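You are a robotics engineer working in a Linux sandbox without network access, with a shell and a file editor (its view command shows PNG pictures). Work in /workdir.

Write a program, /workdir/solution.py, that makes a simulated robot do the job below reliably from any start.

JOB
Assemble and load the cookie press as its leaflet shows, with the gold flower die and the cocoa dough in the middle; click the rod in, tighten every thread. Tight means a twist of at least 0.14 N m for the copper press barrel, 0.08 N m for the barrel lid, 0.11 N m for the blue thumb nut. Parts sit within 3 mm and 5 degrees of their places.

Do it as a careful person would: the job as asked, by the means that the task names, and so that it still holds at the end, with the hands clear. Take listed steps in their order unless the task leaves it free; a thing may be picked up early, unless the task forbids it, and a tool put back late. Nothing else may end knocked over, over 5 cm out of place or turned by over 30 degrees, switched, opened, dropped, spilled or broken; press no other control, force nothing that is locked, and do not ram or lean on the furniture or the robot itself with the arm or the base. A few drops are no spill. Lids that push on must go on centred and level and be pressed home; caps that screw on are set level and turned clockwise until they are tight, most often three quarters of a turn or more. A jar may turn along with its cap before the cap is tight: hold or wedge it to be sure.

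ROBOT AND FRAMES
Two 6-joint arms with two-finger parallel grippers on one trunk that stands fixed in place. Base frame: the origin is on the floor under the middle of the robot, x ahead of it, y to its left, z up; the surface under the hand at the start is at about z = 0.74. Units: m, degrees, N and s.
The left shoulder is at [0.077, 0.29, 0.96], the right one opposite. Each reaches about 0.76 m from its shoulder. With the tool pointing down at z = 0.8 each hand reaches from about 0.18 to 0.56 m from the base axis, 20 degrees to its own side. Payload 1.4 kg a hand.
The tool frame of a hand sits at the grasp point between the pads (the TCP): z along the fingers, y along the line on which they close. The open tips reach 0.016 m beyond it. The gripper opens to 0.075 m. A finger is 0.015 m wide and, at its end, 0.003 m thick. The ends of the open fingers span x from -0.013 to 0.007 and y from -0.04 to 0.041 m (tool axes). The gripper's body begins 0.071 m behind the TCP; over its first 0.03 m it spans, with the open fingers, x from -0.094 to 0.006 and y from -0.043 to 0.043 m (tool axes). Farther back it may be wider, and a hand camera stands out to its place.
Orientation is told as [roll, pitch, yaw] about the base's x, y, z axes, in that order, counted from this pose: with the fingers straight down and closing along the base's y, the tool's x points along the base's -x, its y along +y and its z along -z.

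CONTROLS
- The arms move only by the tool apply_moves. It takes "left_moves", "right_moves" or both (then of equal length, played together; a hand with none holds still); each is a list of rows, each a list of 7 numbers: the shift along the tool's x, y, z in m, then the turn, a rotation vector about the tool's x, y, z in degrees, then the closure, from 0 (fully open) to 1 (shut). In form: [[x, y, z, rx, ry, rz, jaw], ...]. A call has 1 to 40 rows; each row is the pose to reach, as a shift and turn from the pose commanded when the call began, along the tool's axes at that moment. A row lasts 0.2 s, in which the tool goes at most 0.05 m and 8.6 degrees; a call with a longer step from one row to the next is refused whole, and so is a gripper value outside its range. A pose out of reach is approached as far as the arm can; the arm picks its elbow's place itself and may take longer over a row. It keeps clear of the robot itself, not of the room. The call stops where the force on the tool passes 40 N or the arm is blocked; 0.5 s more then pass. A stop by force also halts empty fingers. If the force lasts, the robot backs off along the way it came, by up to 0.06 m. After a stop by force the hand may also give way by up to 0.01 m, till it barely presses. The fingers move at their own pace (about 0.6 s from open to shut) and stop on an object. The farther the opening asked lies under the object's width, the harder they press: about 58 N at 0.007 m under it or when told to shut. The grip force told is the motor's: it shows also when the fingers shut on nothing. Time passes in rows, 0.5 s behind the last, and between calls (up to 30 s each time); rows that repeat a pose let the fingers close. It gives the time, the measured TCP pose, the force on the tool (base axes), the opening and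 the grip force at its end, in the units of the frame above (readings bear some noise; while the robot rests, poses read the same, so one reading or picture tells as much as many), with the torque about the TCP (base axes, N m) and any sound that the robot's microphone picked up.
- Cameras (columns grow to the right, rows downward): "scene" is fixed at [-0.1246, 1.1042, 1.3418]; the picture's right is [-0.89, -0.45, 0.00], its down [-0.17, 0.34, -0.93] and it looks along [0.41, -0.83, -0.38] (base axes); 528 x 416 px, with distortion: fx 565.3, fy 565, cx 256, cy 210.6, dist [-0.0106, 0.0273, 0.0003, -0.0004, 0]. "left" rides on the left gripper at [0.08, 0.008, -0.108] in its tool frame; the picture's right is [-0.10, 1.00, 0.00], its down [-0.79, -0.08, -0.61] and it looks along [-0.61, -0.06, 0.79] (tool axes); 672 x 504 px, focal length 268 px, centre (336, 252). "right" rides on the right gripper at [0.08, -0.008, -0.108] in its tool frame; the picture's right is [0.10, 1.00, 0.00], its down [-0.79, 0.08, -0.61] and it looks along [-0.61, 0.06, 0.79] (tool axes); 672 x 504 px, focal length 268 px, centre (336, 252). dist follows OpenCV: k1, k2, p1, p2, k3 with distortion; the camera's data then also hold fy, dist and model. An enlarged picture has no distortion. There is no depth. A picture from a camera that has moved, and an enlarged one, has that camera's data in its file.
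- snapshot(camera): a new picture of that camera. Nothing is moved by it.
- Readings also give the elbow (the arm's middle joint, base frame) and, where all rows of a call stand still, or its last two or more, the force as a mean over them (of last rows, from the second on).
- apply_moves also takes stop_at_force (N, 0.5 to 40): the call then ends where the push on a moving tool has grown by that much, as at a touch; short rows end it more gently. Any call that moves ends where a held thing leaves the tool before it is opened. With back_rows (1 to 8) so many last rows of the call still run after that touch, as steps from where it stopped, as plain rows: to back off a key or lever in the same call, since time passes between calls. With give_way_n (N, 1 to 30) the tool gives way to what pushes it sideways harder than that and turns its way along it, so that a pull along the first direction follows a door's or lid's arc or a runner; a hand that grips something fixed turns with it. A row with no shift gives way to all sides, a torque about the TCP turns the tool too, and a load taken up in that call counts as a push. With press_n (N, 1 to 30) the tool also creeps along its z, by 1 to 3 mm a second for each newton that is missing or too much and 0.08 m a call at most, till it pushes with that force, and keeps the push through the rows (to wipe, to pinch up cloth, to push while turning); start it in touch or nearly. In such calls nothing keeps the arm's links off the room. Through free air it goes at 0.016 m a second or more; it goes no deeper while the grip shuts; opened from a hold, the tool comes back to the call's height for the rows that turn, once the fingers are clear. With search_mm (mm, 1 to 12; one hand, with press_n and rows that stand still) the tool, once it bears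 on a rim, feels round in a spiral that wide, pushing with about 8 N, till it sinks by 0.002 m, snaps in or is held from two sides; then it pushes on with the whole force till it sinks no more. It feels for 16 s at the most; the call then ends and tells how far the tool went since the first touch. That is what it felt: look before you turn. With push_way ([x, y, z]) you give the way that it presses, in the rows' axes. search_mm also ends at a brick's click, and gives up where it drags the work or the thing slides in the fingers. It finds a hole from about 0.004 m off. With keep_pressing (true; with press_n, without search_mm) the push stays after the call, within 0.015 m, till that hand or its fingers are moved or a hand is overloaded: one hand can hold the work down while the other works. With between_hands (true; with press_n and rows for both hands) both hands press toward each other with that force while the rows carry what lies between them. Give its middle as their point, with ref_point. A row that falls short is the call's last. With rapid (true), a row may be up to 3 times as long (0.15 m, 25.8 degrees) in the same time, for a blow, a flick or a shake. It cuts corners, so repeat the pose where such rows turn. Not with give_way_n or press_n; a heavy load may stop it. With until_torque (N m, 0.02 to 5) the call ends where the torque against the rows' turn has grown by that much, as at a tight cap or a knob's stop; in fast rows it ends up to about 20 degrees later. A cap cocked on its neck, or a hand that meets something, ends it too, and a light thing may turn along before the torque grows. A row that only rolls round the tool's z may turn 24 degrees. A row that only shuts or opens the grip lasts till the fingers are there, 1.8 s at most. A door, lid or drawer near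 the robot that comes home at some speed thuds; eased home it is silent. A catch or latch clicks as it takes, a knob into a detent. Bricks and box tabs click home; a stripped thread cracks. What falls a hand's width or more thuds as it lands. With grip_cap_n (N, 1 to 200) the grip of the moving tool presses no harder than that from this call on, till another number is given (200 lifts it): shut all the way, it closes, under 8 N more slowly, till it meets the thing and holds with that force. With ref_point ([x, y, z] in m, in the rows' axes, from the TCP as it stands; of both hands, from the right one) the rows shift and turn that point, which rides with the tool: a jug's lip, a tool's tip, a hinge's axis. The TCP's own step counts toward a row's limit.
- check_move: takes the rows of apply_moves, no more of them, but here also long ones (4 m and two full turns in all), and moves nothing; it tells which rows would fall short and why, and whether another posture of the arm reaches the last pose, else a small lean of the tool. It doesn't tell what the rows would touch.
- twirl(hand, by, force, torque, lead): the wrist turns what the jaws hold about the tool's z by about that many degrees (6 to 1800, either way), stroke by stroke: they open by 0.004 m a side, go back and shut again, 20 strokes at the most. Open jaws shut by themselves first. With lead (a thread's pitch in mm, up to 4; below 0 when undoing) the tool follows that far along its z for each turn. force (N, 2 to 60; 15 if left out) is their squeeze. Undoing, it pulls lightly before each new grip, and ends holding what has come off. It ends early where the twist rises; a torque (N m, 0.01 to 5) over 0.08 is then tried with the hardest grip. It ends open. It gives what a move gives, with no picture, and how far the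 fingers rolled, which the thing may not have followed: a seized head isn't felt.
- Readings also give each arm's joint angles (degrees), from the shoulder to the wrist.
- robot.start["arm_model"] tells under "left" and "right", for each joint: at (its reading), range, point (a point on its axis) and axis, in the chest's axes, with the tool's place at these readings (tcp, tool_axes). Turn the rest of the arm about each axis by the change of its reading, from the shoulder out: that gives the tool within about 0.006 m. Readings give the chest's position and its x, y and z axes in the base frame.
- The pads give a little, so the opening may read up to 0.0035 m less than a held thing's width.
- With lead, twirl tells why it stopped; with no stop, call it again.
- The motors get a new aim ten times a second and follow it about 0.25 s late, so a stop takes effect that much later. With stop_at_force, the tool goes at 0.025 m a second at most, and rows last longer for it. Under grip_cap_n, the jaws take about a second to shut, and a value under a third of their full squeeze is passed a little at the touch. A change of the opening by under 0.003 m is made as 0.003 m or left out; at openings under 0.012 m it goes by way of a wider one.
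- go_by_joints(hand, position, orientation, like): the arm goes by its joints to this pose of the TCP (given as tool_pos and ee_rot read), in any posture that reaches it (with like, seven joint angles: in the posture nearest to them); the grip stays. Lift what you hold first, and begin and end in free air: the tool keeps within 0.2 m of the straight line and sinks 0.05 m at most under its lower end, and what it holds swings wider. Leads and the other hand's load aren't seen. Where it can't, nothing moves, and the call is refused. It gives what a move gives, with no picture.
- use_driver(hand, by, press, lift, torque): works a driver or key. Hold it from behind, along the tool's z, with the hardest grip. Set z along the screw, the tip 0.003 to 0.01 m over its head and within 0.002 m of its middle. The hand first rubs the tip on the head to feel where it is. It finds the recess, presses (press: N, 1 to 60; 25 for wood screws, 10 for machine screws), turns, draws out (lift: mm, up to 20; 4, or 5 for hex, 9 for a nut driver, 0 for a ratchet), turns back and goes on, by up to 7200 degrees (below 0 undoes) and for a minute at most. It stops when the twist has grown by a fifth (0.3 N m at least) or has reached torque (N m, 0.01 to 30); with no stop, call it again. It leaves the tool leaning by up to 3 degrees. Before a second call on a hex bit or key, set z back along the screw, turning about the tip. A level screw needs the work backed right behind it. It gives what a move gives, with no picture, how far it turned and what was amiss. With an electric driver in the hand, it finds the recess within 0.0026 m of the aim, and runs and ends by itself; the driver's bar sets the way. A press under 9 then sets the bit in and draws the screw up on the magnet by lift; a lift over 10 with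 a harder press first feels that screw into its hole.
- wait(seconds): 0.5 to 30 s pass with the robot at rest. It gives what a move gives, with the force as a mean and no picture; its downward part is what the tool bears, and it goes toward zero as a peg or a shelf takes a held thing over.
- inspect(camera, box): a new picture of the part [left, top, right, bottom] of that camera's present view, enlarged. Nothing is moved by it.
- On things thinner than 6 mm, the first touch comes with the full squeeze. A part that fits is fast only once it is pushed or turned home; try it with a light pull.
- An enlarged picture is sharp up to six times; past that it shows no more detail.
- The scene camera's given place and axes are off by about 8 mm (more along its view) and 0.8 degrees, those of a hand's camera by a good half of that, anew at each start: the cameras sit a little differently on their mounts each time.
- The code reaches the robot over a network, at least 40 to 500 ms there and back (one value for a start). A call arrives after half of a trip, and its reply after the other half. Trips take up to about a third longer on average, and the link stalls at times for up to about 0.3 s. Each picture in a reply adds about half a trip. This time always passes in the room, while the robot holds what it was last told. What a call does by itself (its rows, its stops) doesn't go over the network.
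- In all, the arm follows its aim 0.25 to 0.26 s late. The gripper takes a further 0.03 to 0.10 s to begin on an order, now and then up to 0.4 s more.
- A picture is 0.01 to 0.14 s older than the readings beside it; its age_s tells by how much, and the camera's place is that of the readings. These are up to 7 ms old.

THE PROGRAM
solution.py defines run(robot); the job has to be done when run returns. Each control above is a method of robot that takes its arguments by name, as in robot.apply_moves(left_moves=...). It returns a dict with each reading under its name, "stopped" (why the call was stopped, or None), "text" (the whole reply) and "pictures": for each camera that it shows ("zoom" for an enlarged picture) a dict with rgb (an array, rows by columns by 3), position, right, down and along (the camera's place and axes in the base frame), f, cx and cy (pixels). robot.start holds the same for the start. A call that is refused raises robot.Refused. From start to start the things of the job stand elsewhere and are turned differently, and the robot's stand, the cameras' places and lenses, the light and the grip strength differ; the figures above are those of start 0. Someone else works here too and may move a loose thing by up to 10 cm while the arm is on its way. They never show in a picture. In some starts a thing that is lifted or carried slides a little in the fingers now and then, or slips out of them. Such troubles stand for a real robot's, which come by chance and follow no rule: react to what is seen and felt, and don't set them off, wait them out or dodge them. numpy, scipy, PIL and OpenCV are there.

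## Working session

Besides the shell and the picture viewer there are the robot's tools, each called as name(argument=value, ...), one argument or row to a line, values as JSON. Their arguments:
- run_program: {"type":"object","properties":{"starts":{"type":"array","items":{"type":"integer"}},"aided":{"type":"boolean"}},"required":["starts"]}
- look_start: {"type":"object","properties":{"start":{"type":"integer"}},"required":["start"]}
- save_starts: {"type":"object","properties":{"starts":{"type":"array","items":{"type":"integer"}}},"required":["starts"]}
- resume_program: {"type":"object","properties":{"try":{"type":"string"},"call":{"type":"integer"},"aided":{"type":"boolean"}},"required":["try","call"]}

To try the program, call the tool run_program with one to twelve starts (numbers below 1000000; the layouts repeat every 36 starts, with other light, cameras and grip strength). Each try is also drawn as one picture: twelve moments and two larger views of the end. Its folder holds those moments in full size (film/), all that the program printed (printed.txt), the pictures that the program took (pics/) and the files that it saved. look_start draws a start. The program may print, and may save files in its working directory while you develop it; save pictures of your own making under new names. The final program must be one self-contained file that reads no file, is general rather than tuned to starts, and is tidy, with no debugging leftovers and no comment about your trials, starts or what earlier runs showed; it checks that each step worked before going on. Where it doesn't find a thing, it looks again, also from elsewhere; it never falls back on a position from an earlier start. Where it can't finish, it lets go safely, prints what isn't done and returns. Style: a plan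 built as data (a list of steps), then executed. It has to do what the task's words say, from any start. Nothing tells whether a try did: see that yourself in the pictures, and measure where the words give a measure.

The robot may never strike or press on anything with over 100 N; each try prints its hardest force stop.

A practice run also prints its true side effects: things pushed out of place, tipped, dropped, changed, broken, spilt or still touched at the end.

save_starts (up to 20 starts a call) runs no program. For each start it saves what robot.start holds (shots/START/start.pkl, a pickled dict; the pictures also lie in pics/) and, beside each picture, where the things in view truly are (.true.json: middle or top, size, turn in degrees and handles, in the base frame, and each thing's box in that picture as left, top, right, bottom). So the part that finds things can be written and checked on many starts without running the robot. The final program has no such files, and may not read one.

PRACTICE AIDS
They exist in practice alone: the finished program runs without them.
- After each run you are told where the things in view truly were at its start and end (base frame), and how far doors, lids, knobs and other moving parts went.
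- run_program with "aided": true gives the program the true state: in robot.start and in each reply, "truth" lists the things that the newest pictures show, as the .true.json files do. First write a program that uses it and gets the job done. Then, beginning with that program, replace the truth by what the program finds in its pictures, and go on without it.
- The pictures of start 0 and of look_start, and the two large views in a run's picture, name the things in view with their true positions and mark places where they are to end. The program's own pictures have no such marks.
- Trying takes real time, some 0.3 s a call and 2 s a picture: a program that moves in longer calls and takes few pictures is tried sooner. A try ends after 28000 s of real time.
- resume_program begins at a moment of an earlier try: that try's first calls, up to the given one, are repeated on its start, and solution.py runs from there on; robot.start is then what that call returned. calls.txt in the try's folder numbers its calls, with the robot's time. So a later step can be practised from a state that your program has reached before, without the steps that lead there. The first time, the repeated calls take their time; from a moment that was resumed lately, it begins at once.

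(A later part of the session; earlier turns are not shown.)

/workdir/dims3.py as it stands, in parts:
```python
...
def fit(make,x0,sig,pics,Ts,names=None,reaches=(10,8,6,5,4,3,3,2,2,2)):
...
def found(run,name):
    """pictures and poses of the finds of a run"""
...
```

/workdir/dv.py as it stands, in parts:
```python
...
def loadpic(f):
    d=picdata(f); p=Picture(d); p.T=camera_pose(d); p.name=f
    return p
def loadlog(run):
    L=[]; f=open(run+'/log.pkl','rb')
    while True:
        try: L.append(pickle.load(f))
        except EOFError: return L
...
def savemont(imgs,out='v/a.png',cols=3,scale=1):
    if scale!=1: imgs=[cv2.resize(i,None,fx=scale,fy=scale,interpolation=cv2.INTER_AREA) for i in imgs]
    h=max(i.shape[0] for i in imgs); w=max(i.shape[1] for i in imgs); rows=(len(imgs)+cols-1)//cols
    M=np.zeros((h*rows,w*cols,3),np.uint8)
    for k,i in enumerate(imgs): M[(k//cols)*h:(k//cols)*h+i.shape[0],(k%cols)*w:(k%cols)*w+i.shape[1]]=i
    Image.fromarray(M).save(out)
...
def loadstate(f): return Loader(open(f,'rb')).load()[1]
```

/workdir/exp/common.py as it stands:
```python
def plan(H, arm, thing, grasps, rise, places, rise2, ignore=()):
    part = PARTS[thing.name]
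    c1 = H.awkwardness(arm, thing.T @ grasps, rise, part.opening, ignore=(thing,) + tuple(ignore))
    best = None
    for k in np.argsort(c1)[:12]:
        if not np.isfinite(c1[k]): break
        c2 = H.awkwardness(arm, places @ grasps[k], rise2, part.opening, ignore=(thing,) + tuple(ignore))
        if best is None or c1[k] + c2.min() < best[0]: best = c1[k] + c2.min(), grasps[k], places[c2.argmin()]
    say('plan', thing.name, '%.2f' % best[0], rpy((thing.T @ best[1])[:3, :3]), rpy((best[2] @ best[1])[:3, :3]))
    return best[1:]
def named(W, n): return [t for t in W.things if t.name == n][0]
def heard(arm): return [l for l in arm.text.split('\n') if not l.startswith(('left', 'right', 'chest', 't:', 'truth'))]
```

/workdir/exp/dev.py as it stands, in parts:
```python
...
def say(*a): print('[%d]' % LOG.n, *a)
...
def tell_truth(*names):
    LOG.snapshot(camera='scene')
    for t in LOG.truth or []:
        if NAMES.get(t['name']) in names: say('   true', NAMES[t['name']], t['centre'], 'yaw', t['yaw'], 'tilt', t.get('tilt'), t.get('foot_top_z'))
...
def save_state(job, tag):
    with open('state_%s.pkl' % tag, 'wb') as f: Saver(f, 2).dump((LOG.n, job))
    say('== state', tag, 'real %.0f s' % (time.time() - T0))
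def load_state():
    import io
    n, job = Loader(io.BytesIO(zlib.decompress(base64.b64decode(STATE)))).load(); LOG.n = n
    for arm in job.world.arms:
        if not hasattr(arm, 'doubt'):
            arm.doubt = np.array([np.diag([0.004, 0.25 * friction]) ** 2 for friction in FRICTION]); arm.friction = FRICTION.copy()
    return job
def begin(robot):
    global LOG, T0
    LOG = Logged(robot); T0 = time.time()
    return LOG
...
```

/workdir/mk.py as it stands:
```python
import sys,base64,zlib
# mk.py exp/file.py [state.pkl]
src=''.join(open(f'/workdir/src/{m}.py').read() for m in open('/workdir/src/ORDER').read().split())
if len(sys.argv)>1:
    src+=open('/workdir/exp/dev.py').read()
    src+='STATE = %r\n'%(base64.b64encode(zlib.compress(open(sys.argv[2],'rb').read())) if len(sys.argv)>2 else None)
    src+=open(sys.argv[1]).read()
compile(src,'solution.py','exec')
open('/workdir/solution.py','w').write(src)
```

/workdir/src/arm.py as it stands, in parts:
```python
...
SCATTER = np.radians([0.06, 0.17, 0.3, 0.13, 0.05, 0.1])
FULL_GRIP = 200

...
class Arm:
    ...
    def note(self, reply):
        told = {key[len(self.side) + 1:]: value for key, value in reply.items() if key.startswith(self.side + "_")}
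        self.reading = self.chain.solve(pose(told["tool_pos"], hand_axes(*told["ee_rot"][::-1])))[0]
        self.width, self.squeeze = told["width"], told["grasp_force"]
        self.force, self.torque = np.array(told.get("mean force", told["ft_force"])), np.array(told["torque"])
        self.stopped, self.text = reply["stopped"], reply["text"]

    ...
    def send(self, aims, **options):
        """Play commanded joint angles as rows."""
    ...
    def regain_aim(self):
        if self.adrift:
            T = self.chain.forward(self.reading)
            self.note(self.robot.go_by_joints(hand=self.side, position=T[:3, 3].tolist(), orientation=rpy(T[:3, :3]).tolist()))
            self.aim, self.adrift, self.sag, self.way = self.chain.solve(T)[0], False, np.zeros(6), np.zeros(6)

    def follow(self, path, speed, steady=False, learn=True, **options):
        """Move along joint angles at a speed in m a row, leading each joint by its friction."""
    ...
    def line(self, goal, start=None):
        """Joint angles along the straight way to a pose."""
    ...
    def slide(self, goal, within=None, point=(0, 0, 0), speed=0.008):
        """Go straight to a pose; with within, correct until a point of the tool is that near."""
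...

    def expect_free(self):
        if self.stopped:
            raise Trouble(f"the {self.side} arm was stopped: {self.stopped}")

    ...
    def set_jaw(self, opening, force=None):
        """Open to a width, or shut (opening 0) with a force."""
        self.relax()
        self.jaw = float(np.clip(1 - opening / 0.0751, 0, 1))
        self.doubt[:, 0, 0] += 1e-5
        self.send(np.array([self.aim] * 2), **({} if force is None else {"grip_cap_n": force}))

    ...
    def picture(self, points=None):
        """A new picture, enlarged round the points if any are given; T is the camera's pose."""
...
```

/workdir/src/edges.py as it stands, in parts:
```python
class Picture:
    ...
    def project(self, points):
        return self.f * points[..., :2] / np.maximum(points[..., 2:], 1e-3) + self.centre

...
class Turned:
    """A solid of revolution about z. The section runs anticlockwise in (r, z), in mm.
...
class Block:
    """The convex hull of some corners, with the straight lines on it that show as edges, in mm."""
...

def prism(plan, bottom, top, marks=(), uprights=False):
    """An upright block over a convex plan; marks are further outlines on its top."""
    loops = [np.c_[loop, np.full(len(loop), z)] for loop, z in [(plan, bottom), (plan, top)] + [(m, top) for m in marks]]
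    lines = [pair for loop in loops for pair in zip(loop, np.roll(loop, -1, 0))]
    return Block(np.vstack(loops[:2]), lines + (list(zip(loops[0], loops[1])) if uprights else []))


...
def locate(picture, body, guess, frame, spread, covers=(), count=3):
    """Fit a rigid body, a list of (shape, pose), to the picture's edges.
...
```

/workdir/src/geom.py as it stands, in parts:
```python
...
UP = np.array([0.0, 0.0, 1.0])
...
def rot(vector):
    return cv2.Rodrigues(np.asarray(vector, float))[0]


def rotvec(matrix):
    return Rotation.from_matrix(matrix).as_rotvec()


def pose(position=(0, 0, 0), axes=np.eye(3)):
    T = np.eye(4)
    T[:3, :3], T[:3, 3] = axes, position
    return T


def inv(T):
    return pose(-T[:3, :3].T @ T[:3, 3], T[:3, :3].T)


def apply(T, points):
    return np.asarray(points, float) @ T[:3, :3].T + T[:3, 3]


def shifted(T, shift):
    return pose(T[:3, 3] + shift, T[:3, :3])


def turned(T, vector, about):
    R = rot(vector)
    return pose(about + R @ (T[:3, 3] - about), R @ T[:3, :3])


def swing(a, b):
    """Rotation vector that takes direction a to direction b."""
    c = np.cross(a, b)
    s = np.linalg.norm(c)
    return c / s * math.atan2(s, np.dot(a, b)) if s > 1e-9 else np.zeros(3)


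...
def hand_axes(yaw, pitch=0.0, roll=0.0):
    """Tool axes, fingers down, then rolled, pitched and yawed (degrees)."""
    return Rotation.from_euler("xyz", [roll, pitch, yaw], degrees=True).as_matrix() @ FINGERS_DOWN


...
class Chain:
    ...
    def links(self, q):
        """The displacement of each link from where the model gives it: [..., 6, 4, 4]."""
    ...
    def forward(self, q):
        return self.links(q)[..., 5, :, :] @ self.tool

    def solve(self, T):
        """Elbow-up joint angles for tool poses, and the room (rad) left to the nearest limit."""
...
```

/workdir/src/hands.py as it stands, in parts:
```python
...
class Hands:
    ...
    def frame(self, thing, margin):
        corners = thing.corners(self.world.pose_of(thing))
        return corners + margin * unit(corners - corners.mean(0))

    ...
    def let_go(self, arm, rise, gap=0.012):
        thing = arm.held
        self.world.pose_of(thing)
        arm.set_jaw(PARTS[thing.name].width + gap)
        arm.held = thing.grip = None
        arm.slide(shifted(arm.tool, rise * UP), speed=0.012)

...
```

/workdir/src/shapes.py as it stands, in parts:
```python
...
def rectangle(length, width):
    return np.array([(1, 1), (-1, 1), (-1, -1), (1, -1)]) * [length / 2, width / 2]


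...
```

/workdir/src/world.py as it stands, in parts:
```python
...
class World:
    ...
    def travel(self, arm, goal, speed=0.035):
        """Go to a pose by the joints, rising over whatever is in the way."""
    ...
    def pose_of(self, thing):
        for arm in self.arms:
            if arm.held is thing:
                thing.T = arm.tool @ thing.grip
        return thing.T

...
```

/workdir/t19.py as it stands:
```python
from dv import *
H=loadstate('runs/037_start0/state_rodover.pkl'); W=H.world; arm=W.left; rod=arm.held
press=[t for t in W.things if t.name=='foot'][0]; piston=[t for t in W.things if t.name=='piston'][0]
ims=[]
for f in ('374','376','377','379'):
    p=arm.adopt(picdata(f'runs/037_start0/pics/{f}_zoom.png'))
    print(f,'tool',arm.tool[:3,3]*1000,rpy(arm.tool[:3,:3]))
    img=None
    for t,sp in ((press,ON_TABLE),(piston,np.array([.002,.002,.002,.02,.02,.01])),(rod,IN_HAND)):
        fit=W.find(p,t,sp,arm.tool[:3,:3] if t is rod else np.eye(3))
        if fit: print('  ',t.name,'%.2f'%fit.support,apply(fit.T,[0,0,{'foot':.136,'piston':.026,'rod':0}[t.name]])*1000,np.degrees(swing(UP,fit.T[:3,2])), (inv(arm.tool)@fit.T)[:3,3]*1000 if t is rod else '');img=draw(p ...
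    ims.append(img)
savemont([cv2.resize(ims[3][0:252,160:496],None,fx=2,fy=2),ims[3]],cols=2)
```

View /workdir/v/a.png

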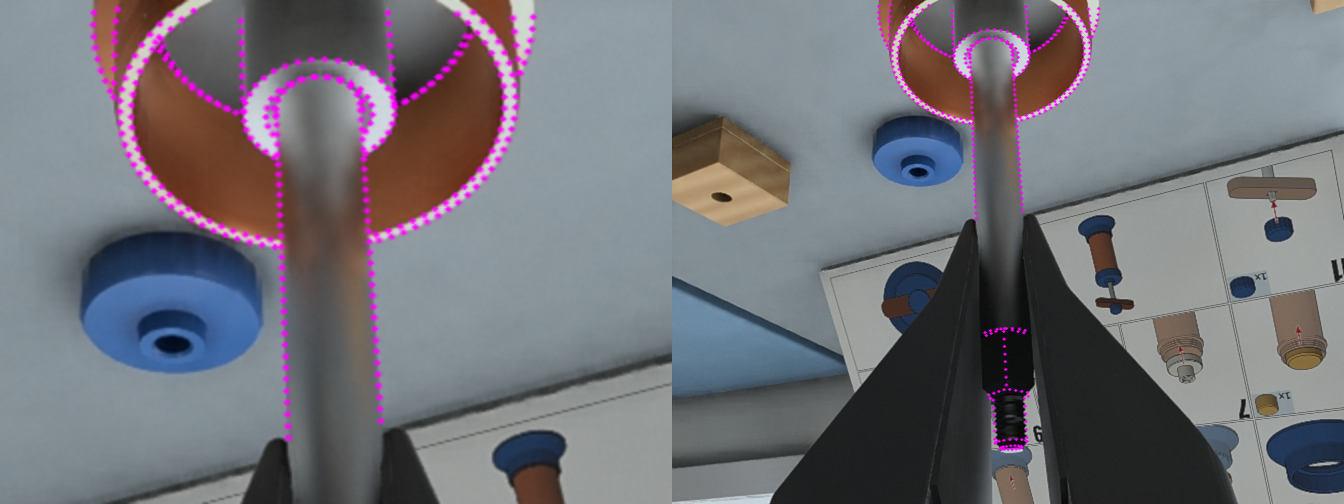

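```bash
cd /workdir && cat dims3.py t13.py; python3 - <<'EOF'
from dv import *
ld=lambda n:np.array(Image.open(f'runs/037_start0/pics/{n}_zoom.png').convert('RGB'))[::-1,::-1]
g=lambda i:(255*(i/255.)**0.6).astype(np.uint8)
up=lambda i:cv2.resize(i,(400,600),interpolation=cv2.INTER_CUBIC)
savemont([up(ld(354)[15:195,305:425]),up(g(ld(389)[175:355,268:388])),up(g(ld(370)[20:200,265:385]))],cols=3)
EOF
```

```text
from dv import *
def fit(make,x0,sig,pics,Ts,names=None,reaches=(10,8,6,5,4,3,3,2,2,2)):
    x0=np.array(x0,float); x=x0.copy(); sig=np.array(sig,float)
    T00=list(Ts)
    R0=[T[:3,:3] for T in Ts]
    nv=len(pics); nx=len(x)
    for reach in reaches:
        H=np.zeros((nx+6*nv,)*2); b=np.zeros(nx+6*nv); res=[]
        for v,(p,T) in enumerate(zip(pics,Ts)):
            sh=make(x); eye=inv(T)[:3,3]; sp=3*T[2,3]/p.f
            P,t,g=sh.outline(eye,sp); keep=p.shows(p.project(apply(T,P)))&~sh.hides(P,eye)
            o=np.zeros(keep.sum(),int); px,n=edge_pixels(p,[T],o,P[keep],t[keep]); off,w=nearest_edges(p,px,n,reach)
            w=w/(1+(off/(0.3*reach))**2); J=np.zeros((len(px),nx+6*nv))
            for k in range(nx):
                x2=x.copy(); x2[k]+=1e-5; P2=make(x2).outline(eye,sp)[0]
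                if len(P2)!=len(P): x2[k]-=2e-5; P2=2*P-make(x2).outline(eye,sp)[0]
                J[:,k]=((p.project(apply(T,P2[keep]))-px)*n).sum(1)/1e-5
            for k in range(6):
                e=np.zeros(6); e[k]=1e-6; J[:,nx+6*v+k]=((p.project(apply(T@pose(e[:3],rot(e[3:])),P[keep]))-px)*n).sum(1)/1e-6
            H+=J.T@(w[:,None]*J)/4; b+=J.T@(w*off)/4
            i=nx+6*v+3; H[i:i+3,i:i+3]+=np.eye(3)/0.05**2; b[i:i+3]-=rotvec(R0[v].T@T[:3,:3])/0.05**2
            res.append({int(k):(round(float(np.average(np.abs(off[g[keep]==k]),weights=w[g[keep]==k]+1e-9)),1),round(float(w[g[keep]==k].mean()),1)) for k in np.unique(g[keep])})
        H[:nx,:nx]+=np.diag(1/sig**2); b[:nx]-=(x-x0)/sig**2
        d=np.linalg.solve(H,b); x+=d[:nx]
        Ts=[T@pose(d[nx+6*v:nx+6*v+3],rot(d[nx+6*v+3:nx+6*v+6])) for v,T in enumerate(Ts)]
    print('x',x,'\n sd',np.sqrt(np.diag(np.linalg.inv(H))[:nx]))
    for r,T,p,T0 in zip(res,Ts,pics,T00): print('  ',r,'dist ratio %.3f'%(np.linalg.norm(T[:3,3])/np.linalg.norm(T0[:3,3])))
    return [draw(p,[(make(x),T)]) for p,T in zip(pics,Ts)]

def found(run,name):
    """pictures and poses of the finds of a run"""
    L=loadlog(run); ns=[n for n,nm,kw,r in L if nm=='inspect' or (nm=='snapshot' and kw['camera']!='scene')]
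    files=sorted([f for f in glob.glob(run+'/pics/*.png') if 'scene' not in f and '/000_' not in f],key=lambda f:int(os.path.basename(f).split('_')[0]))
    files=files[-len(ns):]; out={}
    for n,nm,kw,r in L:
        if nm=='note' and kw=='find' and r['name']==name and r['T'] is not None: out[r['n']]=(files[ns.index(r['n'])],inv(r['C'])@r['T'])
    return out
from dims3 import *
F=found('runs/016_start0','barrel'); print({k:v[0] for k,v in F.items()})
ks=[97,106,121,123,125,127,129]
bar=lambda x:Turned([(x[0],0),(x[1]-0.5,0),(x[1],0.5),(x[1],9),(x[2],9.2),(x[2],x[3]-2.5),(26.5,x[3]),(x[4],x[5]),(x[4],x[7]),(x[6],112),(x[0],112)],[0,2,6,7,9,10],[4,7])
im=fit(bar,[22,23.7,24,99.5,23.8,102,23.4,111.5],[.5,.5,.5,2,.5,2,.5,.5],[loadpic(F[k][0]) for k in ks],[F[k][1] for k in ks],reaches=(4,4,3,3,2,2,2))
savemont(im[:1]+im[2:],'v/a.png',3)
```

View /workdir/v/a.png

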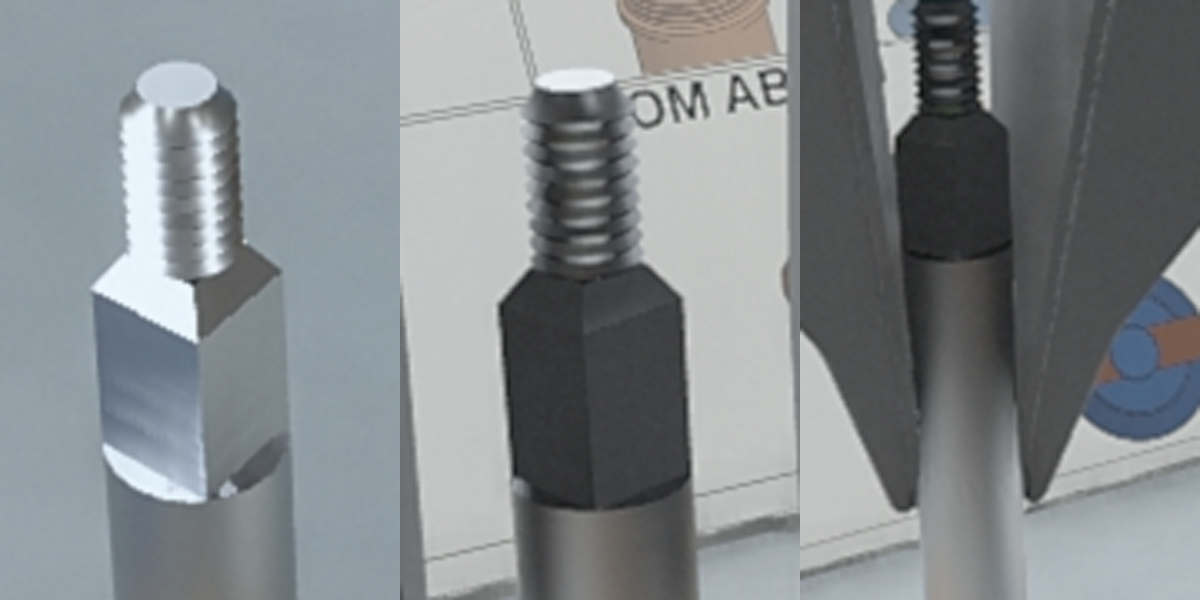

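```bash
cd /workdir && cat > t20.py <<'EOF'
from dims3 import *
class Multi:
    def __init__(s,shapes,cover=None): s.shapes=shapes
    def outline(s,eye,sp):
        o=[sh.outline(eye,sp) for sh in s.shapes]
        return np.vstack([a[0] for a in o]),np.vstack([a[1] for a in o]),np.concatenate([a[2]+1000*k for k,a in enumerate(o)])
    def hides(s,P,eye): return np.any([sh.hides(P,eye) for sh in s.shapes],0)
def rod(x):
    r,z1,a,z2,b,z3,rs,z4,rt=x
    lo,hi,top=[np.c_[rectangle(w,w),np.full(4,z)] for w,z in((a,z1),(a,z2),(b,z3))]
    sq=Block(np.vstack([lo,hi,top]),list(zip(lo,hi))+list(zip(hi,top))+list(zip(hi,np.roll(hi,1,0))))
    return Multi([Turned([(0,0),(r,0),(r,z1),(0,z1)],[1,2],[1]),sq,Turned([(0,z3),(rs,z3),(rs,z4),(rt,94),(0,94)],[3],[1,2])])
F=found('runs/037_start0','rod'); print({k:v[0] for k,v in F.items()})
H=loadstate('runs/037_start0/state_rodover.pkl'); W=H.world; arm=W.left
pics=[];Ts=[]
for k in (304,316,318,325,338):
    p=loadpic(F[k][0]); T=F[k][1]
    if k==338:
        T=T@pose([0,0,-0.026]); f=locate(p,[(s,np.eye(4)) for s in rod([5,72,7,82,4.3,84,2.9,92.5,2]).shapes],T,T,[.004,.004,.004,.02,.02,.2]); T=f.T; print(f.support)
    best=max((locate(p,[(s,np.eye(4)) for s in rod([5,72,7,82,4.3,84,2.9,92.5,2]).shapes],T@pose(axes=rot(UP*a)),T,[.001,.001,.001,.01,.01,.15]) for a in np.radians(range(0,90,15))),key=lambda f:f.support)
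    print(k,best.support,np.degrees(rotvec(T[:3,:3].T@best.T[:3,:3])))
    if k in(304,316): # mask holder
        y=p.project(apply(best.T,[0,0,0.027]))[1]; p.blocked[:int(y)]=True
    if k==338: p.blocked[:90]=True
    pics.append(p);Ts.append(best.T)
im=fit(rod,[5,72,7,82,4.3,84,2.9,92.5,2],[.1,2,.5,2,1,2,.5,1,.5],pics,Ts,reaches=(5,4,4,3,3,2,2,2))
savemont([cv2.resize(i[150:,200:470],None,fx=1.5,fy=1.5) for i in (im[0],im[2],im[4])],'v/a.png',3)
EOF
python3 t20.py
```

```text
{304: 'runs/037_start0/pics/354_zoom.png', 316: 'runs/037_start0/pics/366_zoom.png', 318: 'runs/037_start0/pics/368_zoom.png', 320: 'runs/037_start0/pics/370_zoom.png', 323: 'runs/037_start0/pics/374_zoom.png', 325: 'runs/037_start0/pics/376_zoom.png', 335: 'runs/037_start0/pics/386_zoom.png', 338: 'runs/037_start0/pics/389_zoom.png'}
304 0.7663191495100847 [-0.04 -0.29 88.94]
316 0.5775779947631684 [-0.26 -0.21  0.86]
318 0.7839188074195433 [ 0.34 -0.5   0.69]
325 0.72698395286878 [ 0.51 -0.64  0.94]
0.30029251155496084
338 0.38715454917246434 [-0.84 -0.07 42.13]
x [ 4.99 71.74  7.09 81.88  4.28 83.9   2.83 92.45  2.  ] 
 sd [0.05 0.27 0.1  0.17 0.94 0.71 0.06 0.41 0.09]
   {2: (0.3, 0.7), 101: (0.1, 0.9), 1000: (0.2, 0.9), 2003: (0.1, 0.9), 2101: (0.5, 0.5), 2102: (0.4, 0.6)} dist ratio 1.003
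   {2: (0.3, 0.6), 101: (0.3, 0.6), 1000: (0.2, 0.5), 2003: (0.2, 0.8), 2101: (0.5, 0.5), 2102: (0.2, 0.9)} dist ratio 1.005
   {1: (0.3, 0.7), 2: (0.2, 0.7), 101: (0.2, 0.8), 1000: (0.2, 0.4), 2003: (0.3, 0.8), 2101: (0.4, 0.6), 2102: (0.2, 0.9)} dist ratio 1.001
   {1: (0.3, 0.7), 2: (0.3, 0.6), 101: (0.3, 0.7), 1000: (0.2, 0.4), 2003: (0.5, 0.4), 2101: (0.3, 0.7), 2102: (0.3, 0.8)} dist ratio 0.999
   {2: (0.6, 0.1), 101: (0.5, 0.2), 1000: (0.5, 0.5), 2003: (0.6, 0.1), 2101: (0.6, 0.2), 2102: (0.2, 0.2)} dist ratio 1.003
```

View /workdir/v/a.png

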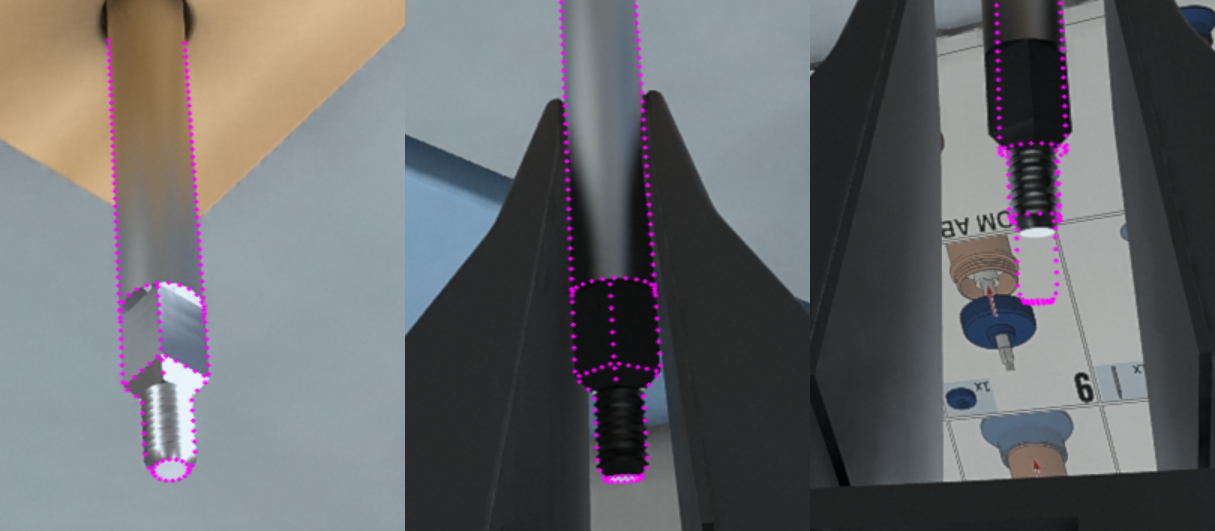

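```bash
cd /workdir && python3 - <<'EOF'
p='/workdir/src/shapes.py'; s=open(p).read()
a=s.index('SHAFT ='); b=s.index('LID =')
s=s[:a]+'''SHAFT = Turned([(0, 0), (5, 0), (5, 71.9), (0, 71.9)], [1, 2], [1])
SQUARE = prism(rectangle(7.07, 7.07), 72, 82, uprights=True, floor=False)
STUD = Turned([(0, 82.1), (2.85, 82.1), (2.85, 84.5), (2.85, 92.5), (2, 94), (0, 94)], [4], [2, 3])
'''+s[b:]
open(p,'w').write(s)
p='/workdir/src/edges.py'; s=open(p).read()
s=s.replace("def prism(plan, bottom, top, marks=(), uprights=False):","def prism(plan, bottom, top, marks=(), uprights=False, floor=True):")
s=s.replace("lines = [pair for loop in loops for pair in","lines = [pair for loop in loops[0 if floor else 1:] for pair in")
open(p,'w').write(s)
EOF
sed -i 's/(rod,IN_HAND))/(rod,IN_HAND*[1.5,1,1.5,1,2,1]))/' t19.py; python3 t19.py | grep -v foot
```

```text
374 tool [350.67 188.8  946.78] [ -0.14 -31.63 -14.79]
   piston 0.79 [351.73 188.22 877.76] [-0.17  1.01  0.  ] 
   rod 0.69 [354.59 187.48 885.09] [ 1.    2.94 -0.  ] [28.84 -0.14 54.69]
376 tool [350.4  187.75 946.97] [ -0.24 -31.62 -14.77]
   piston 0.76 [351.68 187.32 877.88] [-0.26  1.41  0.  ] 
   rod 0.72 [354.15 186.29 885.72] [-0.55 -1.32  0.  ] [28.71 -0.21 54.26]
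377 tool [350.29 187.73 946.97] [ -0.25 -31.62 -14.77]
   piston 0.90 [351.52 187.29 877.93] [-0.04  0.82  0.  ] 
   rod 0.86 [356.3  185.55 883.31] [-1.   -3.36  0.  ] [27.95 -0.33 57.55]
379 tool [349.75 188.33 937.08] [ -0.28 -31.83 -14.7 ]
   piston 0.86 [353.4  187.   876.94] [ 0.51  1.67 -0.  ] 
   rod 0.75 [353.32 186.93 876.08] [-0.7  -1.73  0.  ] [28.93 -0.19 53.84]
```

```bash
cd /workdir && cat exp/common.py > exp/m16.py && cat >> exp/m16.py <<'EOF'
def run(robot):
    robot = begin(robot); H = load_state(); W = H.world; arm = W.right
    data = []; rng = np.random.default_rng(0)
    for yaw, lean, p in ((0, 0, [0.36, -0.24]), (30, 30, [0.45, -0.2])):
        goal = pose([*p, 0.77], hand_axes(yaw, -lean)); arm.jaw = 1.0
        W.travel(arm, shifted(goal, 0.03 * UP)); arm.slide(shifted(goal, -0.013 * UP))
        q0 = arm.reading.copy(); T0 = arm.chain.forward(q0)
        for k in range(14):
            T = turned(shifted(T0, [*rng.normal(0, 0.002, 2), -0.004 - 0.0012 * k]), rng.normal(0, 0.015, 3), T0[:3, 3])
            a = arm.chain.solve(T)[0]; arm.send(np.array([a])); arm.send(np.array([a] * 6))
            data.append((a, arm.reading.copy(), arm.force, arm.torque))
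        arm.slide(shifted(goal, 0.05 * UP))
    ch = arm.chain; X = []; Y = []
    for a, q, F, M in data:
        lk = ch.links(q); p = ch.forward(q)[:3, 3]
        ax = np.array([lk[j, :3, :3] @ ch.axes[j] for j in range(6)]); pt = np.array([apply(lk[j], ch.points[j]) for j in range(6)])
        X.append(a - q); Y.append(np.cross(ax, p - pt) @ F + ax @ M)
    X = np.array(X); Y = np.array(Y)
    for j in range(6):
        A = np.c_[X[:, j], np.arange(28) < 14, np.arange(28) >= 14]; c = np.linalg.lstsq(A, Y[:, j], rcond=None)[0]; say(j, c, '%.2f %.2f' % (np.std(A @ c - Y[:, j]), np.std(Y[:, j])))
    for d in data[1::3]: say(np.degrees(d[0] - d[1]), d[2], d[3])
EOF
python3 mk.py exp/m16.py runs/035_start0/state_piston.pkl
```

```text
(no output)
```

resume_program(
  try="035_start0",
  call=302,
)

```text
start 0: the program ran to its end; ended at 627 s after 62 calls; force stops 0; side effects: none; picture: runs/038_start0/film.png
truly, at the start (base frame, m): cookie press foot middle [0.433, 0.132, 0.756], turned 97.0 degrees; flower die middle [0.393, 0.33, 0.763], turned -88.0 degrees; honey dough round middle [0.402, -0.089, 0.759], turned -92.0 degrees; cocoa dough round middle [0.342, -0.051, 0.759], turned -92.0 degrees; honey dough round middle [0.34, -0.122, 0.759], turned -92.0 degrees; press piston middle [0.25, 0.153, 0.753], turned 9.0 degrees; press handle middle [0.322, 0.085, 0.746], turned 58.0 degrees; copper press barrel middle [0.524, 0.199, 0.765], turned -90.0 degrees; piston rod middle [0.506, -0.034, 0.795], turned -83.0 degrees; barrel lid middle [0.543, 0.08, 0.751], turned -148.0 degrees; blue thumb nut middle [0.255, 0.093, 0.748], turned -69.0 degrees; dough plate middle [0.362, -0.088, 0.746], turned -92.0 degrees; star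 die middle [0.313, 0.327, 0.763], turned -88.0 degrees; rod holder middle [0.506, -0.034, 0.756], turned -83.0 degrees; die holder middle [0.393, 0.33, 0.75], turned -88.0 degrees; ribbon die middle [0.473, 0.334, 0.763], turned -88.0 degrees
truly, at the end (base frame, m): cookie press foot middle [0.347, 0.194, 0.756], turned 37.0 degrees; press piston middle [0.347, 0.194, 0.861], turned 61.0 degrees; press handle middle [0.322, 0.085, 0.746], turned 58.0 degrees; copper press barrel middle [0.347, 0.194, 0.82], turned -165.0 degrees; piston rod middle [0.506, -0.034, 0.795], turned -83.0 degrees; barrel lid middle [0.543, 0.08, 0.751], turned -148.0 degrees; blue thumb nut middle [0.255, 0.093, 0.748], turned -69.0 degrees; dough plate middle [0.361, -0.088, 0.746], turned -92.0 degrees; rod holder middle [0.506, -0.034, 0.756], turned -83.0 degrees; star die middle [0.313, 0.327, 0.763], turned -88.0 degrees; die holder middle [0.393, 0.33, 0.75], turned -88.0 degrees; ribbon die middle [0.473, 0.334, 0.763], turned -88.0 degrees; sugar bee middle [0.495, 0.51, 0.764], turned 0.0 degrees; cookie press leaflet middle [0.75, 0.137, 0.873], turned -85.0 degrees; sugar flower middle [0.495, 0.555, 0.762], turned 0.0 degrees
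[364] 0 [-21.03  -0.02  -0.05] 0.10 0.13
[364] 1 [-59.51   0.41  -0.61] 0.64 1.61
[364] 2 [-55.5    0.11  -0.29] 0.26 0.60
[364] 3 [3.67 0.19 0.27] 0.27 0.27
[364] 4 [-1.6  -0.   -0.13] 0.06 0.09
[364] 5 [-4.65  0.01  0.03] 0.03 0.05
[364] [ 0.    0.31  0.22 -0.53 -0.14  0.2 ] [ 0.3  -0.1   0.51] [-0.03  0.04 -0.02]
[364] [ 0.11  0.72 -0.68  0.13 -0.06  0.43] [-1.89 -0.71  0.53] [-0.04 -0.01  0.01]
[364] [-0.28  0.76 -0.96  0.41 -0.32 -0.06] [-2.15 -0.02  0.56] [-0.01  0.01  0.  ]
[364] [-0.14  0.05  0.58 -0.65  0.55  0.47] [0.63 0.56 0.11] [0.   0.06 0.  ]
[364] [ 0.04  0.51 -0.46  0.11 -0.15  0.34] [-1.94 -0.54  0.9 ] [-0.01 -0.03  0.04]
[364] [ 0.04  0.78  0.61 -1.42  1.67  0.02] [-1.08 -0.36  4.76] [0.01 0.08 0.06]
[364] [ 0.18  1.56  0.37 -2.22  1.82  0.21] [-3.57 -1.18  7.85] [0.   0.04 0.05]
[364] [-0.02  2.3  -0.61 -0.29  0.69 -0.53] [-5.35 -1.27  8.17] [ 0.02 -0.01  0.02]
[364] [-0.24  2.55  0.72 -2.78  0.91 -0.12] [-4.34 -1.   13.66] [-0.1   0.1   0.04]
```

```bash
cd /workdir && cat > t18.py <<'EOF'
from dv import *
H=loadstate('runs/035_start0/state_piston.pkl'); ch=H.world.right.chain
L=loadlog('runs/038_start0')
for n,name,tag,d in L:
    if name=='note' and tag=='send' and len(d['aims'])==6 and n>318:
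        q=d['q1']; lk=ch.links(q); p=ch.forward(q)[:3,3]
        ax=np.array([lk[j,:3,:3]@ch.axes[j] for j in range(6)]); pt=np.array([apply(lk[j],ch.points[j]) for j in range(6)])
        tau=np.cross(ax,p-pt)@d['force']+ax@d['torque']
        print(n,np.degrees(d['aims'][-1]-q),tau,d['force'],(ch.forward(d['aims'][-1])[:3,3]-p)*1000)
print(pt,ax,p)
EOF
python3 t18.py
```

```text
320 [-0.28  0.76 -0.96  0.41 -0.32 -0.06] [ 0.14  0.31  0.85  0.54 -0.06 -0.  ] [-2.15 -0.02  0.56] [ 2.69 -0.12 -1.31]
322 [-0.18  0.43  0.07 -0.06 -0.33  0.4 ] [ 0.09 -0.05  0.24  0.22  0.   -0.03] [-0.81  0.02  0.77] [-1.8  -0.01 -2.21]
324 [-0.42  0.41 -0.33  0.01 -0.56 -0.35] [ 0.02  0.22  0.72  0.48  0.   -0.03] [-1.84 -0.42  0.66] [ 1.01 -0.67 -1.19]
326 [-0.14  0.05  0.58 -0.65  0.55  0.47] [ 0.12 -0.13 -0.26 -0.11 -0.09  0.03] [0.63 0.56 0.11] [-1.3  -2.23 -2.11]
328 [ 0.12 -0.54  0.08 -0.53  0.19  0.39] [-0.13 -0.13 -0.72 -0.5   0.05  0.02] [ 2.07  0.06 -1.04] [3.6  1.03 2.13]
330 [-0.4  -0.25  0.11 -0.4  -0.41 -0.47] [ 0.13  0.12  0.01 -0.04 -0.07  0.07] [ 0.04  0.6  -0.48] [ 2.07 -0.96  0.84]
332 [ 0.04  0.51 -0.46  0.11 -0.15  0.34] [ 0.02  0.16  0.73  0.49  0.03 -0.07] [-1.94 -0.54  0.9 ] [ 0.9   1.07 -1.43]
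337 [-0.31  0.62  0.31 -0.79 -0.37 -0.5 ] [ 0.05 -0.4  -0.32 -0.1   0.01  0.02] [0.21 0.27 1.02] [-0.91 -1.67 -4.18]
339 [-0.45  0.55  0.37 -0.05 -0.18 -0.5 ] [ 0.2  -0.81 -0.67 -0.24 -0.09  0.04] [0.47 0.73 1.99] [-3.51 -3.83 -5.02]
341 [ 0.04  0.78  0.61 -1.42  1.67  0.02] [ 0.04 -1.51 -0.59 -0.07 -0.14 -0.  ] [-1.08 -0.36  4.76] [-0.35 -4.71 -6.09]
343 [-0.29  1.36  0.05 -1.29 -0.31 -0.55] [ 0.07 -1.54  0.01  0.26 -0.12  0.07] [-3.23 -0.66  5.77] [ 0.41 -1.46 -7.27]
345 [ 0.37  1.34  0.12 -1.11  1.23  0.12] [-0.17 -2.38 -0.47  0.14 -0.12  0.03] [-3.16 -1.43  8.19] [-1.   -1.11 -8.13]
347 [ 0.18  1.56  0.37 -2.22  1.82  0.21] [-0.01 -2.2  -0.26  0.23 -0.16  0.02] [-3.57 -1.18  7.85] [ 1.46 -3.62 -9.16]
349 [ 0.04  1.89  0.1  -1.83  0.6  -0.83] [-0.16 -2.85 -0.92 -0.04 -0.11  0.1 ] [-2.68 -1.05  9.22] [  0.45  -2.04 -10.49]
351 [-0.04  1.75  0.77 -2.12  0.77 -0.42] [ 0.06 -3.25 -1.   -0.05 -0.21  0.13] [-3.33 -0.62 10.77] [ -2.84  -3.53 -11.7 ]
353 [-0.02  2.3  -0.61 -0.29  0.69 -0.53] [ 0.12 -2.01  0.36  0.54 -0.24  0.07] [-5.35 -1.27  8.17] [ -1.82  -3.01 -12.6 ]
355 [-0.04  2.58 -0.61 -0.54  0.02 -0.46] [-0.05 -2.3   0.31  0.56 -0.13  0.08] [-5.7  -1.69  9.14] [ -2.36  -1.23 -13.85]
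357 [ 0.12  2.62  0.57 -3.57  1.15 -0.09] [-0.26 -4.21 -0.97  0.17 -0.15  0.02] [-5.11 -2.23 14.26] [  1.01  -2.4  -14.87]
359 [-0.24  2.55  0.72 -2.78  0.91 -0.12] [ 0.13 -4.18 -1.27 -0.03 -0.26  0.03] [-4.34 -1.   13.66] [ -2.44  -5.06 -16.03]
361 [-0.19  3.06 -0.49 -0.9   0.33 -0.39] [-0.01 -2.9   0.22  0.62 -0.17  0.08] [-6.61 -1.87 11.24] [ -3.16  -3.37 -17.16]
363 [-0.13  3.44  0.53 -4.59 -0.02 -0.95] [-0.36 -5.47 -1.17  0.24 -0.16  0.16] [-6.99 -2.72 18.81] [  2.01  -1.12 -18.07]
[[ 0.06 -0.3   0.92]
 [ 0.08 -0.3   0.96]
 [ 0.22 -0.26  1.18]
 [ 0.37 -0.23  0.98]
 [ 0.44 -0.21  0.94]
 [ 0.42 -0.21  0.89]] [[ 0.    0.    1.  ]
 [-0.22  0.98 -0.  ]
 [-0.22  0.98  0.  ]
 [-0.22  0.98 -0.  ]
 [-0.84 -0.19 -0.52]
 [ 0.45  0.3  -0.84]] [ 0.45 -0.19  0.76]
```

```bash
cd /workdir
python3 - <<'EOF'
p='/workdir/src/arm.py'; s=open(p).read()
s=s.replace("FULL_GRIP = 200","STIFFNESS = np.array([80, 80, 80, 9, 9, 9])\nFULL_GRIP = 200")
s=s.replace('''    def expect_free(self):''','''    def bearing(self, q, point, force):
        """How far each joint has to be aimed beyond its place for a point of the tool to push down with a force."""
        heights = apply(np.eye(4), [apply(T, point) for T in self.chain.forward(np.vstack([q, q + 1e-4 * np.eye(6)]))])[:, 2]
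        return -force * (heights[1:] - heights[0]) / 1e-4 / STIFFNESS

    def expect_free(self):''')
open(p,'w').write(s)
EOF
cat exp/common.py > exp/m17.py && cat >> exp/m17.py <<'EOF'
def run(robot):
    robot = begin(robot); H = load_state(); W = H.world; arm = W.left
    press = named(W, 'foot'); piston = named(W, 'piston'); rod = arm.held
    T = W.pose_of(rod); T = turned(shifted(T, [-0.0018, 0, 0.001]), [0, -0.03, 0], T[:3, 3]); rod.grip = inv(arm.tool) @ T; pt = rod.grip[:3, 3]
    at = lambda h: pose(apply(piston.T, [0, 0, h]), rot(swing(T[:3, 2], UP)) @ T[:3, :3]) @ inv(rod.grip)
    arm.slide(at(0.029), within=0.0005, point=pt); say(W.pose_of(rod)[:3, 3] * 1000, piston.T[:3, 3] * 1000); tell_truth('rod', 'piston')
    for h in np.arange(0.027, 0.008, -0.002):
        arm.follow(arm.line(at(h)), 0.002, learn=False); d = (W.pose_of(rod)[:3, 3] - piston.T[:3, 3]) * 1000
        say('%.0f' % (h * 1000), d, arm.force, heard(arm))
        if d[2] - h * 1000 > 3: break
    arm.picture(H.frame(piston, 0.005)); tell_truth('rod', 'piston')
    for F in np.arange(3, 20, 1.0):
        h = W.pose_of(rod)[2, 3] - piston.T[2, 3]; q = arm.chain.solve(at(h))[0]; b = arm.bearing(q, pt, F)
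        arm.send(np.array([q - arm.offsets + arm.sag + b + 0.5 * arm.friction * np.sign(b)] * 3))
        say('F', F, (W.pose_of(rod)[:3, 3] - piston.T[:3, 3]) * 1000, arm.force, heard(arm))
        if heard(arm): break
    tell_truth('rod', 'piston', 'foot')
    H.let_go(arm, 0.07); tell_truth('rod', 'piston')
    save_state(H, 'rod')
EOF
python3 mk.py exp/m17.py runs/037_start0/state_rodover.pkl
```

```text
(no output)
```

resume_program(
  try="037_start0",
  call=326,
  aided=true,
)

```text
start 0: the program ran to its end; ended at 591 s after 26 calls; force stops 0; side effects: cp dough3 broken; picture: runs/039_start0/film.png
truly, at the start (base frame, m): cookie press foot middle [0.433, 0.132, 0.756], turned 97.0 degrees; flower die middle [0.393, 0.33, 0.763], turned -88.0 degrees; honey dough round middle [0.402, -0.089, 0.759], turned -92.0 degrees; cocoa dough round middle [0.342, -0.051, 0.759], turned -92.0 degrees; honey dough round middle [0.34, -0.122, 0.759], turned -92.0 degrees; press piston middle [0.25, 0.153, 0.753], turned 9.0 degrees; press handle middle [0.322, 0.085, 0.746], turned 58.0 degrees; copper press barrel middle [0.524, 0.199, 0.765], turned -90.0 degrees; piston rod middle [0.506, -0.034, 0.795], turned -83.0 degrees; barrel lid middle [0.543, 0.08, 0.751], turned -148.0 degrees; blue thumb nut middle [0.255, 0.093, 0.748], turned -69.0 degrees; dough plate middle [0.362, -0.088, 0.746], turned -92.0 degrees; star die middle [0.313, 0.327, 0.763], turned -88.0 degrees; rod holder middle [0.506, -0.034, 0.756], turned -83.0 degrees; die holder middle [0.393, 0.33, 0.75], turned -88.0 degrees; ribbon die middle [0.473, 0.334, 0.763], turned -88.0 degrees
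truly, at the end (base frame, m): cookie press foot middle [0.347, 0.194, 0.756], turned 37.0 degrees; press piston middle [0.347, 0.194, 0.835], turned 61.0 degrees; press handle middle [0.322, 0.085, 0.746], turned 58.0 degrees; copper press barrel middle [0.347, 0.194, 0.82], turned -165.0 degrees; piston rod middle [0.331, 0.199, 0.88], turned -59.0 degrees; barrel lid middle [0.543, 0.08, 0.751], turned -148.0 degrees; blue thumb nut middle [0.255, 0.093, 0.748], turned -69.0 degrees; star die middle [0.313, 0.327, 0.763], turned -88.0 degrees; die holder middle [0.393, 0.33, 0.75], turned -88.0 degrees; ribbon die middle [0.473, 0.334, 0.763], turned -88.0 degrees; rod holder middle [0.505, -0.036, 0.756], turned -83.0 degrees; dough plate middle [0.361, -0.088, 0.746], turned -92.0 degrees; sugar bee middle [0.495, 0.51, 0.764], turned 0.0 degrees; cookie press leaflet middle [0.75, 0.137, 0.873], turned -85.0 degrees; sugar flower middle [0.495, 0.555, 0.762], turned 0.0 degrees
[329] [351.65 186.8  881.07] [351.26 187.24 851.83]
[330]    true piston [0.347, 0.194, 0.861] yaw 61.0 tilt 0 [0.848, 0.874]
[330]    true rod [0.346, 0.193, 0.926] yaw -60.0 tilt 1 [0.879, 0.973]
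[331] 27 [-0.76  0.56 25.88] [ 0.2 -1.3  1. ] []
[332] 25 [-0.04  0.03 25.41] [ 3.1 -0.5 -0.1] []
[333] 23 [ 0.59 -0.54 21.66] [ 0.7 -0.5  1.1] []
[334] 21 [ 0.71 -0.33 21.8 ] [ 2.1 -2.7  0.5] []
[335] 19 [ 0.25 -0.7  18.54] [-1.   0.1  0.2] []
[336] 17 [ 0.3  -0.65 15.09] [-0.3  0.2  0.4] []
[337] 15 [ 0.8  -0.14 15.95] [1.8 0.  0.6] []
[338] 13 [ 0.24 -1.31 11.36] [1.1 1.  0.5] []
[339] 11 [ 0.66 -0.72 12.13] [ 0.8  0.2 -0.6] []
[340] 9 [ 1.78 -1.03 10.5 ] [ 0.  -0.1  2.8] []
[342]    true piston [0.347, 0.193, 0.861] yaw 61.0 tilt 0 [0.848, 0.874]
[342]    true rod [0.347, 0.194, 0.908] yaw -59.0 tilt 1 [0.86, 0.955]
[343] F 3.0 [ 1.09 -0.58 10.09] [-0.2   0.01  2.88] []
[344] F 4.0 [ 0.79 -0.35  9.99] [-0.06 -0.34  3.91] []
[345] F 5.0 [ 0.7  -0.25  9.79] [ 0.57 -0.41  5.39] []
[346] F 6.0 [ 0.19 -1.19  9.58] [0.85 0.3  6.26] []
[347] F 7.0 [-16.59   4.97  -4.45] [1.27 0.06 3.71] ['heard: crash']
[348]    true foot [0.347, 0.194, 0.757] yaw 37.0 tilt 1 [0.74, 0.775]
[348]    true piston [0.346, 0.195, 0.836] yaw 61.0 tilt 2 [0.822, 0.849]
[348]    true rod [0.332, 0.199, 0.893] yaw -59.0 tilt 3 [0.845, 0.94]
[352]    true piston [0.347, 0.194, 0.835] yaw 61.0 tilt 1 [0.821, 0.848]
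[352]    true rod [0.331, 0.199, 0.88] yaw -59.0 tilt 0 [0.833, 0.927]
[352] == state rod real 54 s
```

```bash
cd /workdir
cat exp/common.py > exp/m18.py && cat >> exp/m18.py <<'EOF'
def run(robot):
    robot = begin(robot); H = load_state(); W = H.world; arm = W.left; LOG.n = 342
    press = named(W, 'foot'); piston = named(W, 'piston'); rod = arm.held
    arm.note(robot.wait(seconds=0.5)); arm.aim = arm.chain.solve(arm.chain.forward(arm.reading))[0] + np.radians([0, .8, .5, 0, 0, 0])
    arm.set_jaw(0.04); arm.held = rod.grip = None; rod.T = pose(apply(piston.T, [0, 0, 0.012]), rod.T[:3, :3])
    arm.slide(shifted(arm.tool, 0.08 * UP)); arm.regain_aim(); arm.set_jaw(0.0751); tell_truth('rod', 'piston')
    save_state(H, 'rodloose')
    pt = np.array([-0.044, 0, -0.071]); R = hand_axes(-15); top = apply(rod.T, [0, 0, 0.094])
    at = lambda h: pose(top + h * UP - R @ pt, R)
    arm.follow(arm.line(at(0.085)), 0.02); arm.slide(at(0.012), within=0.001, point=pt); arm.picture()
    for h in np.arange(0.009, -0.02, -0.003):
        arm.follow(arm.line(at(h)), 0.002, learn=False); d = (apply(arm.tool, pt) - top) * 1000
        say('%.0f' % (h * 1000), d, arm.force, heard(arm))
        if d[2] - h * 1000 > 3 or heard(arm): break
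    for F in np.arange(4, 27, 1.5):
        h = apply(arm.tool, pt)[2] - top[2]; q = arm.chain.solve(at(h))[0]; b = arm.bearing(q, pt, F)
        arm.send(np.array([q - arm.offsets + arm.sag + b + 0.5 * arm.friction * np.sign(b)] * 3))
        say('F', F, (apply(arm.tool, pt) - top) * 1000, arm.force, heard(arm))
        if heard(arm): break
    arm.picture(); tell_truth('rod', 'piston', 'foot')
    arm.slide(at(0.09)); tell_truth('rod', 'piston')
    save_state(H, 'rod')
EOF
python3 mk.py exp/m18.py runs/037_start0/state_rodover.pkl
```

```text
(no output)
```

resume_program(
  try="039_start0",
  call=342,
  aided=true,
)

```text
start 0: the program ran to its end; ended at 616 s after 24 calls; force stops 0; side effects: cp dough3 broken; picture: runs/040_start0/film.png
truly, at the start (base frame, m): cookie press foot middle [0.433, 0.132, 0.756], turned 97.0 degrees; flower die middle [0.393, 0.33, 0.763], turned -88.0 degrees; honey dough round middle [0.402, -0.089, 0.759], turned -92.0 degrees; cocoa dough round middle [0.342, -0.051, 0.759], turned -92.0 degrees; honey dough round middle [0.34, -0.122, 0.759], turned -92.0 degrees; press piston middle [0.25, 0.153, 0.753], turned 9.0 degrees; press handle middle [0.322, 0.085, 0.746], turned 58.0 degrees; copper press barrel middle [0.524, 0.199, 0.765], turned -90.0 degrees; piston rod middle [0.506, -0.034, 0.795], turned -83.0 degrees; barrel lid middle [0.543, 0.08, 0.751], turned -148.0 degrees; blue thumb nut middle [0.255, 0.093, 0.748], turned -69.0 degrees; dough plate middle [0.362, -0.088, 0.746], turned -92.0 degrees; star die middle [0.313, 0.327, 0.763], turned -88.0 degrees; rod holder middle [0.506, -0.034, 0.756], turned -83.0 degrees; die holder middle [0.393, 0.33, 0.75], turned -88.0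 degrees; ribbon die middle [0.473, 0.334, 0.763], turned -88.0 degrees
truly, at the end (base frame, m): cookie press foot middle [0.347, 0.194, 0.756], turned 37.0 degrees; honey dough round middle [-10.75, 1.7, -59.985], turned -47.0 degrees; press handle middle [0.322, 0.085, 0.746], turned 58.0 degrees; copper press barrel middle [0.347, 0.194, 0.82], turned -165.0 degrees; piston rod middle [0.346, 0.193, 0.881], turned -66.0 degrees; barrel lid middle [0.543, 0.08, 0.751], turned -148.0 degrees; blue thumb nut middle [0.255, 0.093, 0.748], turned -69.0 degrees; star die middle [0.313, 0.327, 0.763], turned -88.0 degrees; die holder middle [0.393, 0.33, 0.75], turned -88.0 degrees; ribbon die middle [0.473, 0.334, 0.763], turned -88.0 degrees; dough plate middle [0.361, -0.088, 0.746], turned -92.0 degrees; rod holder middle [0.505, -0.036, 0.756], turned -83.0 degrees; sugar bee middle [0.495, 0.51, 0.764], turned 0.0 degrees; sugar flower middle [0.495, 0.555, 0.762], turned 0.0 degrees
[349]    true piston [0.347, 0.193, 0.861] yaw 62.0 tilt 0 [0.848, 0.874]
[349]    true rod [0.347, 0.193, 0.908] yaw -60.0 tilt 0 [0.861, 0.955]
[349] == state rodloose real 10 s
[353] 9 [-0.02 -0.59  9.22] [0.2 0.  1.2] []
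[354] 6 [0.47 0.16 6.69] [0.1 0.8 1.5] []
[355] 3 [ 0.16 -1.05  3.27] [1.  0.9 0.6] []
[356] -0 [ 0.81 -0.04  1.61] [-0.3  0.4  0.4] []
[357] -3 [ 0.92 -1.77 -0.67] [1.  0.  3.6] []
[358] -6 [ 1.78 -0.63 -0.99] [ 1.4 -0.2  6.2] []
[359] F 4.0 [ 1.17 -0.84 -0.97] [ 0.64 -0.16  4.81] []
[360] F 5.5 [ 1.05 -0.76 -1.18] [ 0.87 -0.02  6.13] []
[361] F 7.0 [ 0.17 -1.07 -1.33] [-0.1   0.25  6.95] []
[362] F 8.5 [ -4.26   1.25 -12.15] [-0.19 -0.14  4.2 ] ['heard: crash']
[364]    true foot [0.347, 0.194, 0.756] yaw 37.0 tilt 0 [0.74, 0.773]
[364]    true rod [0.347, 0.194, 0.881] yaw -66.0 tilt 1 [0.834, 0.928]
[366]    true rod [0.346, 0.193, 0.881] yaw -66.0 tilt 1 [0.834, 0.928]
[366] == state rod real 44 s
```

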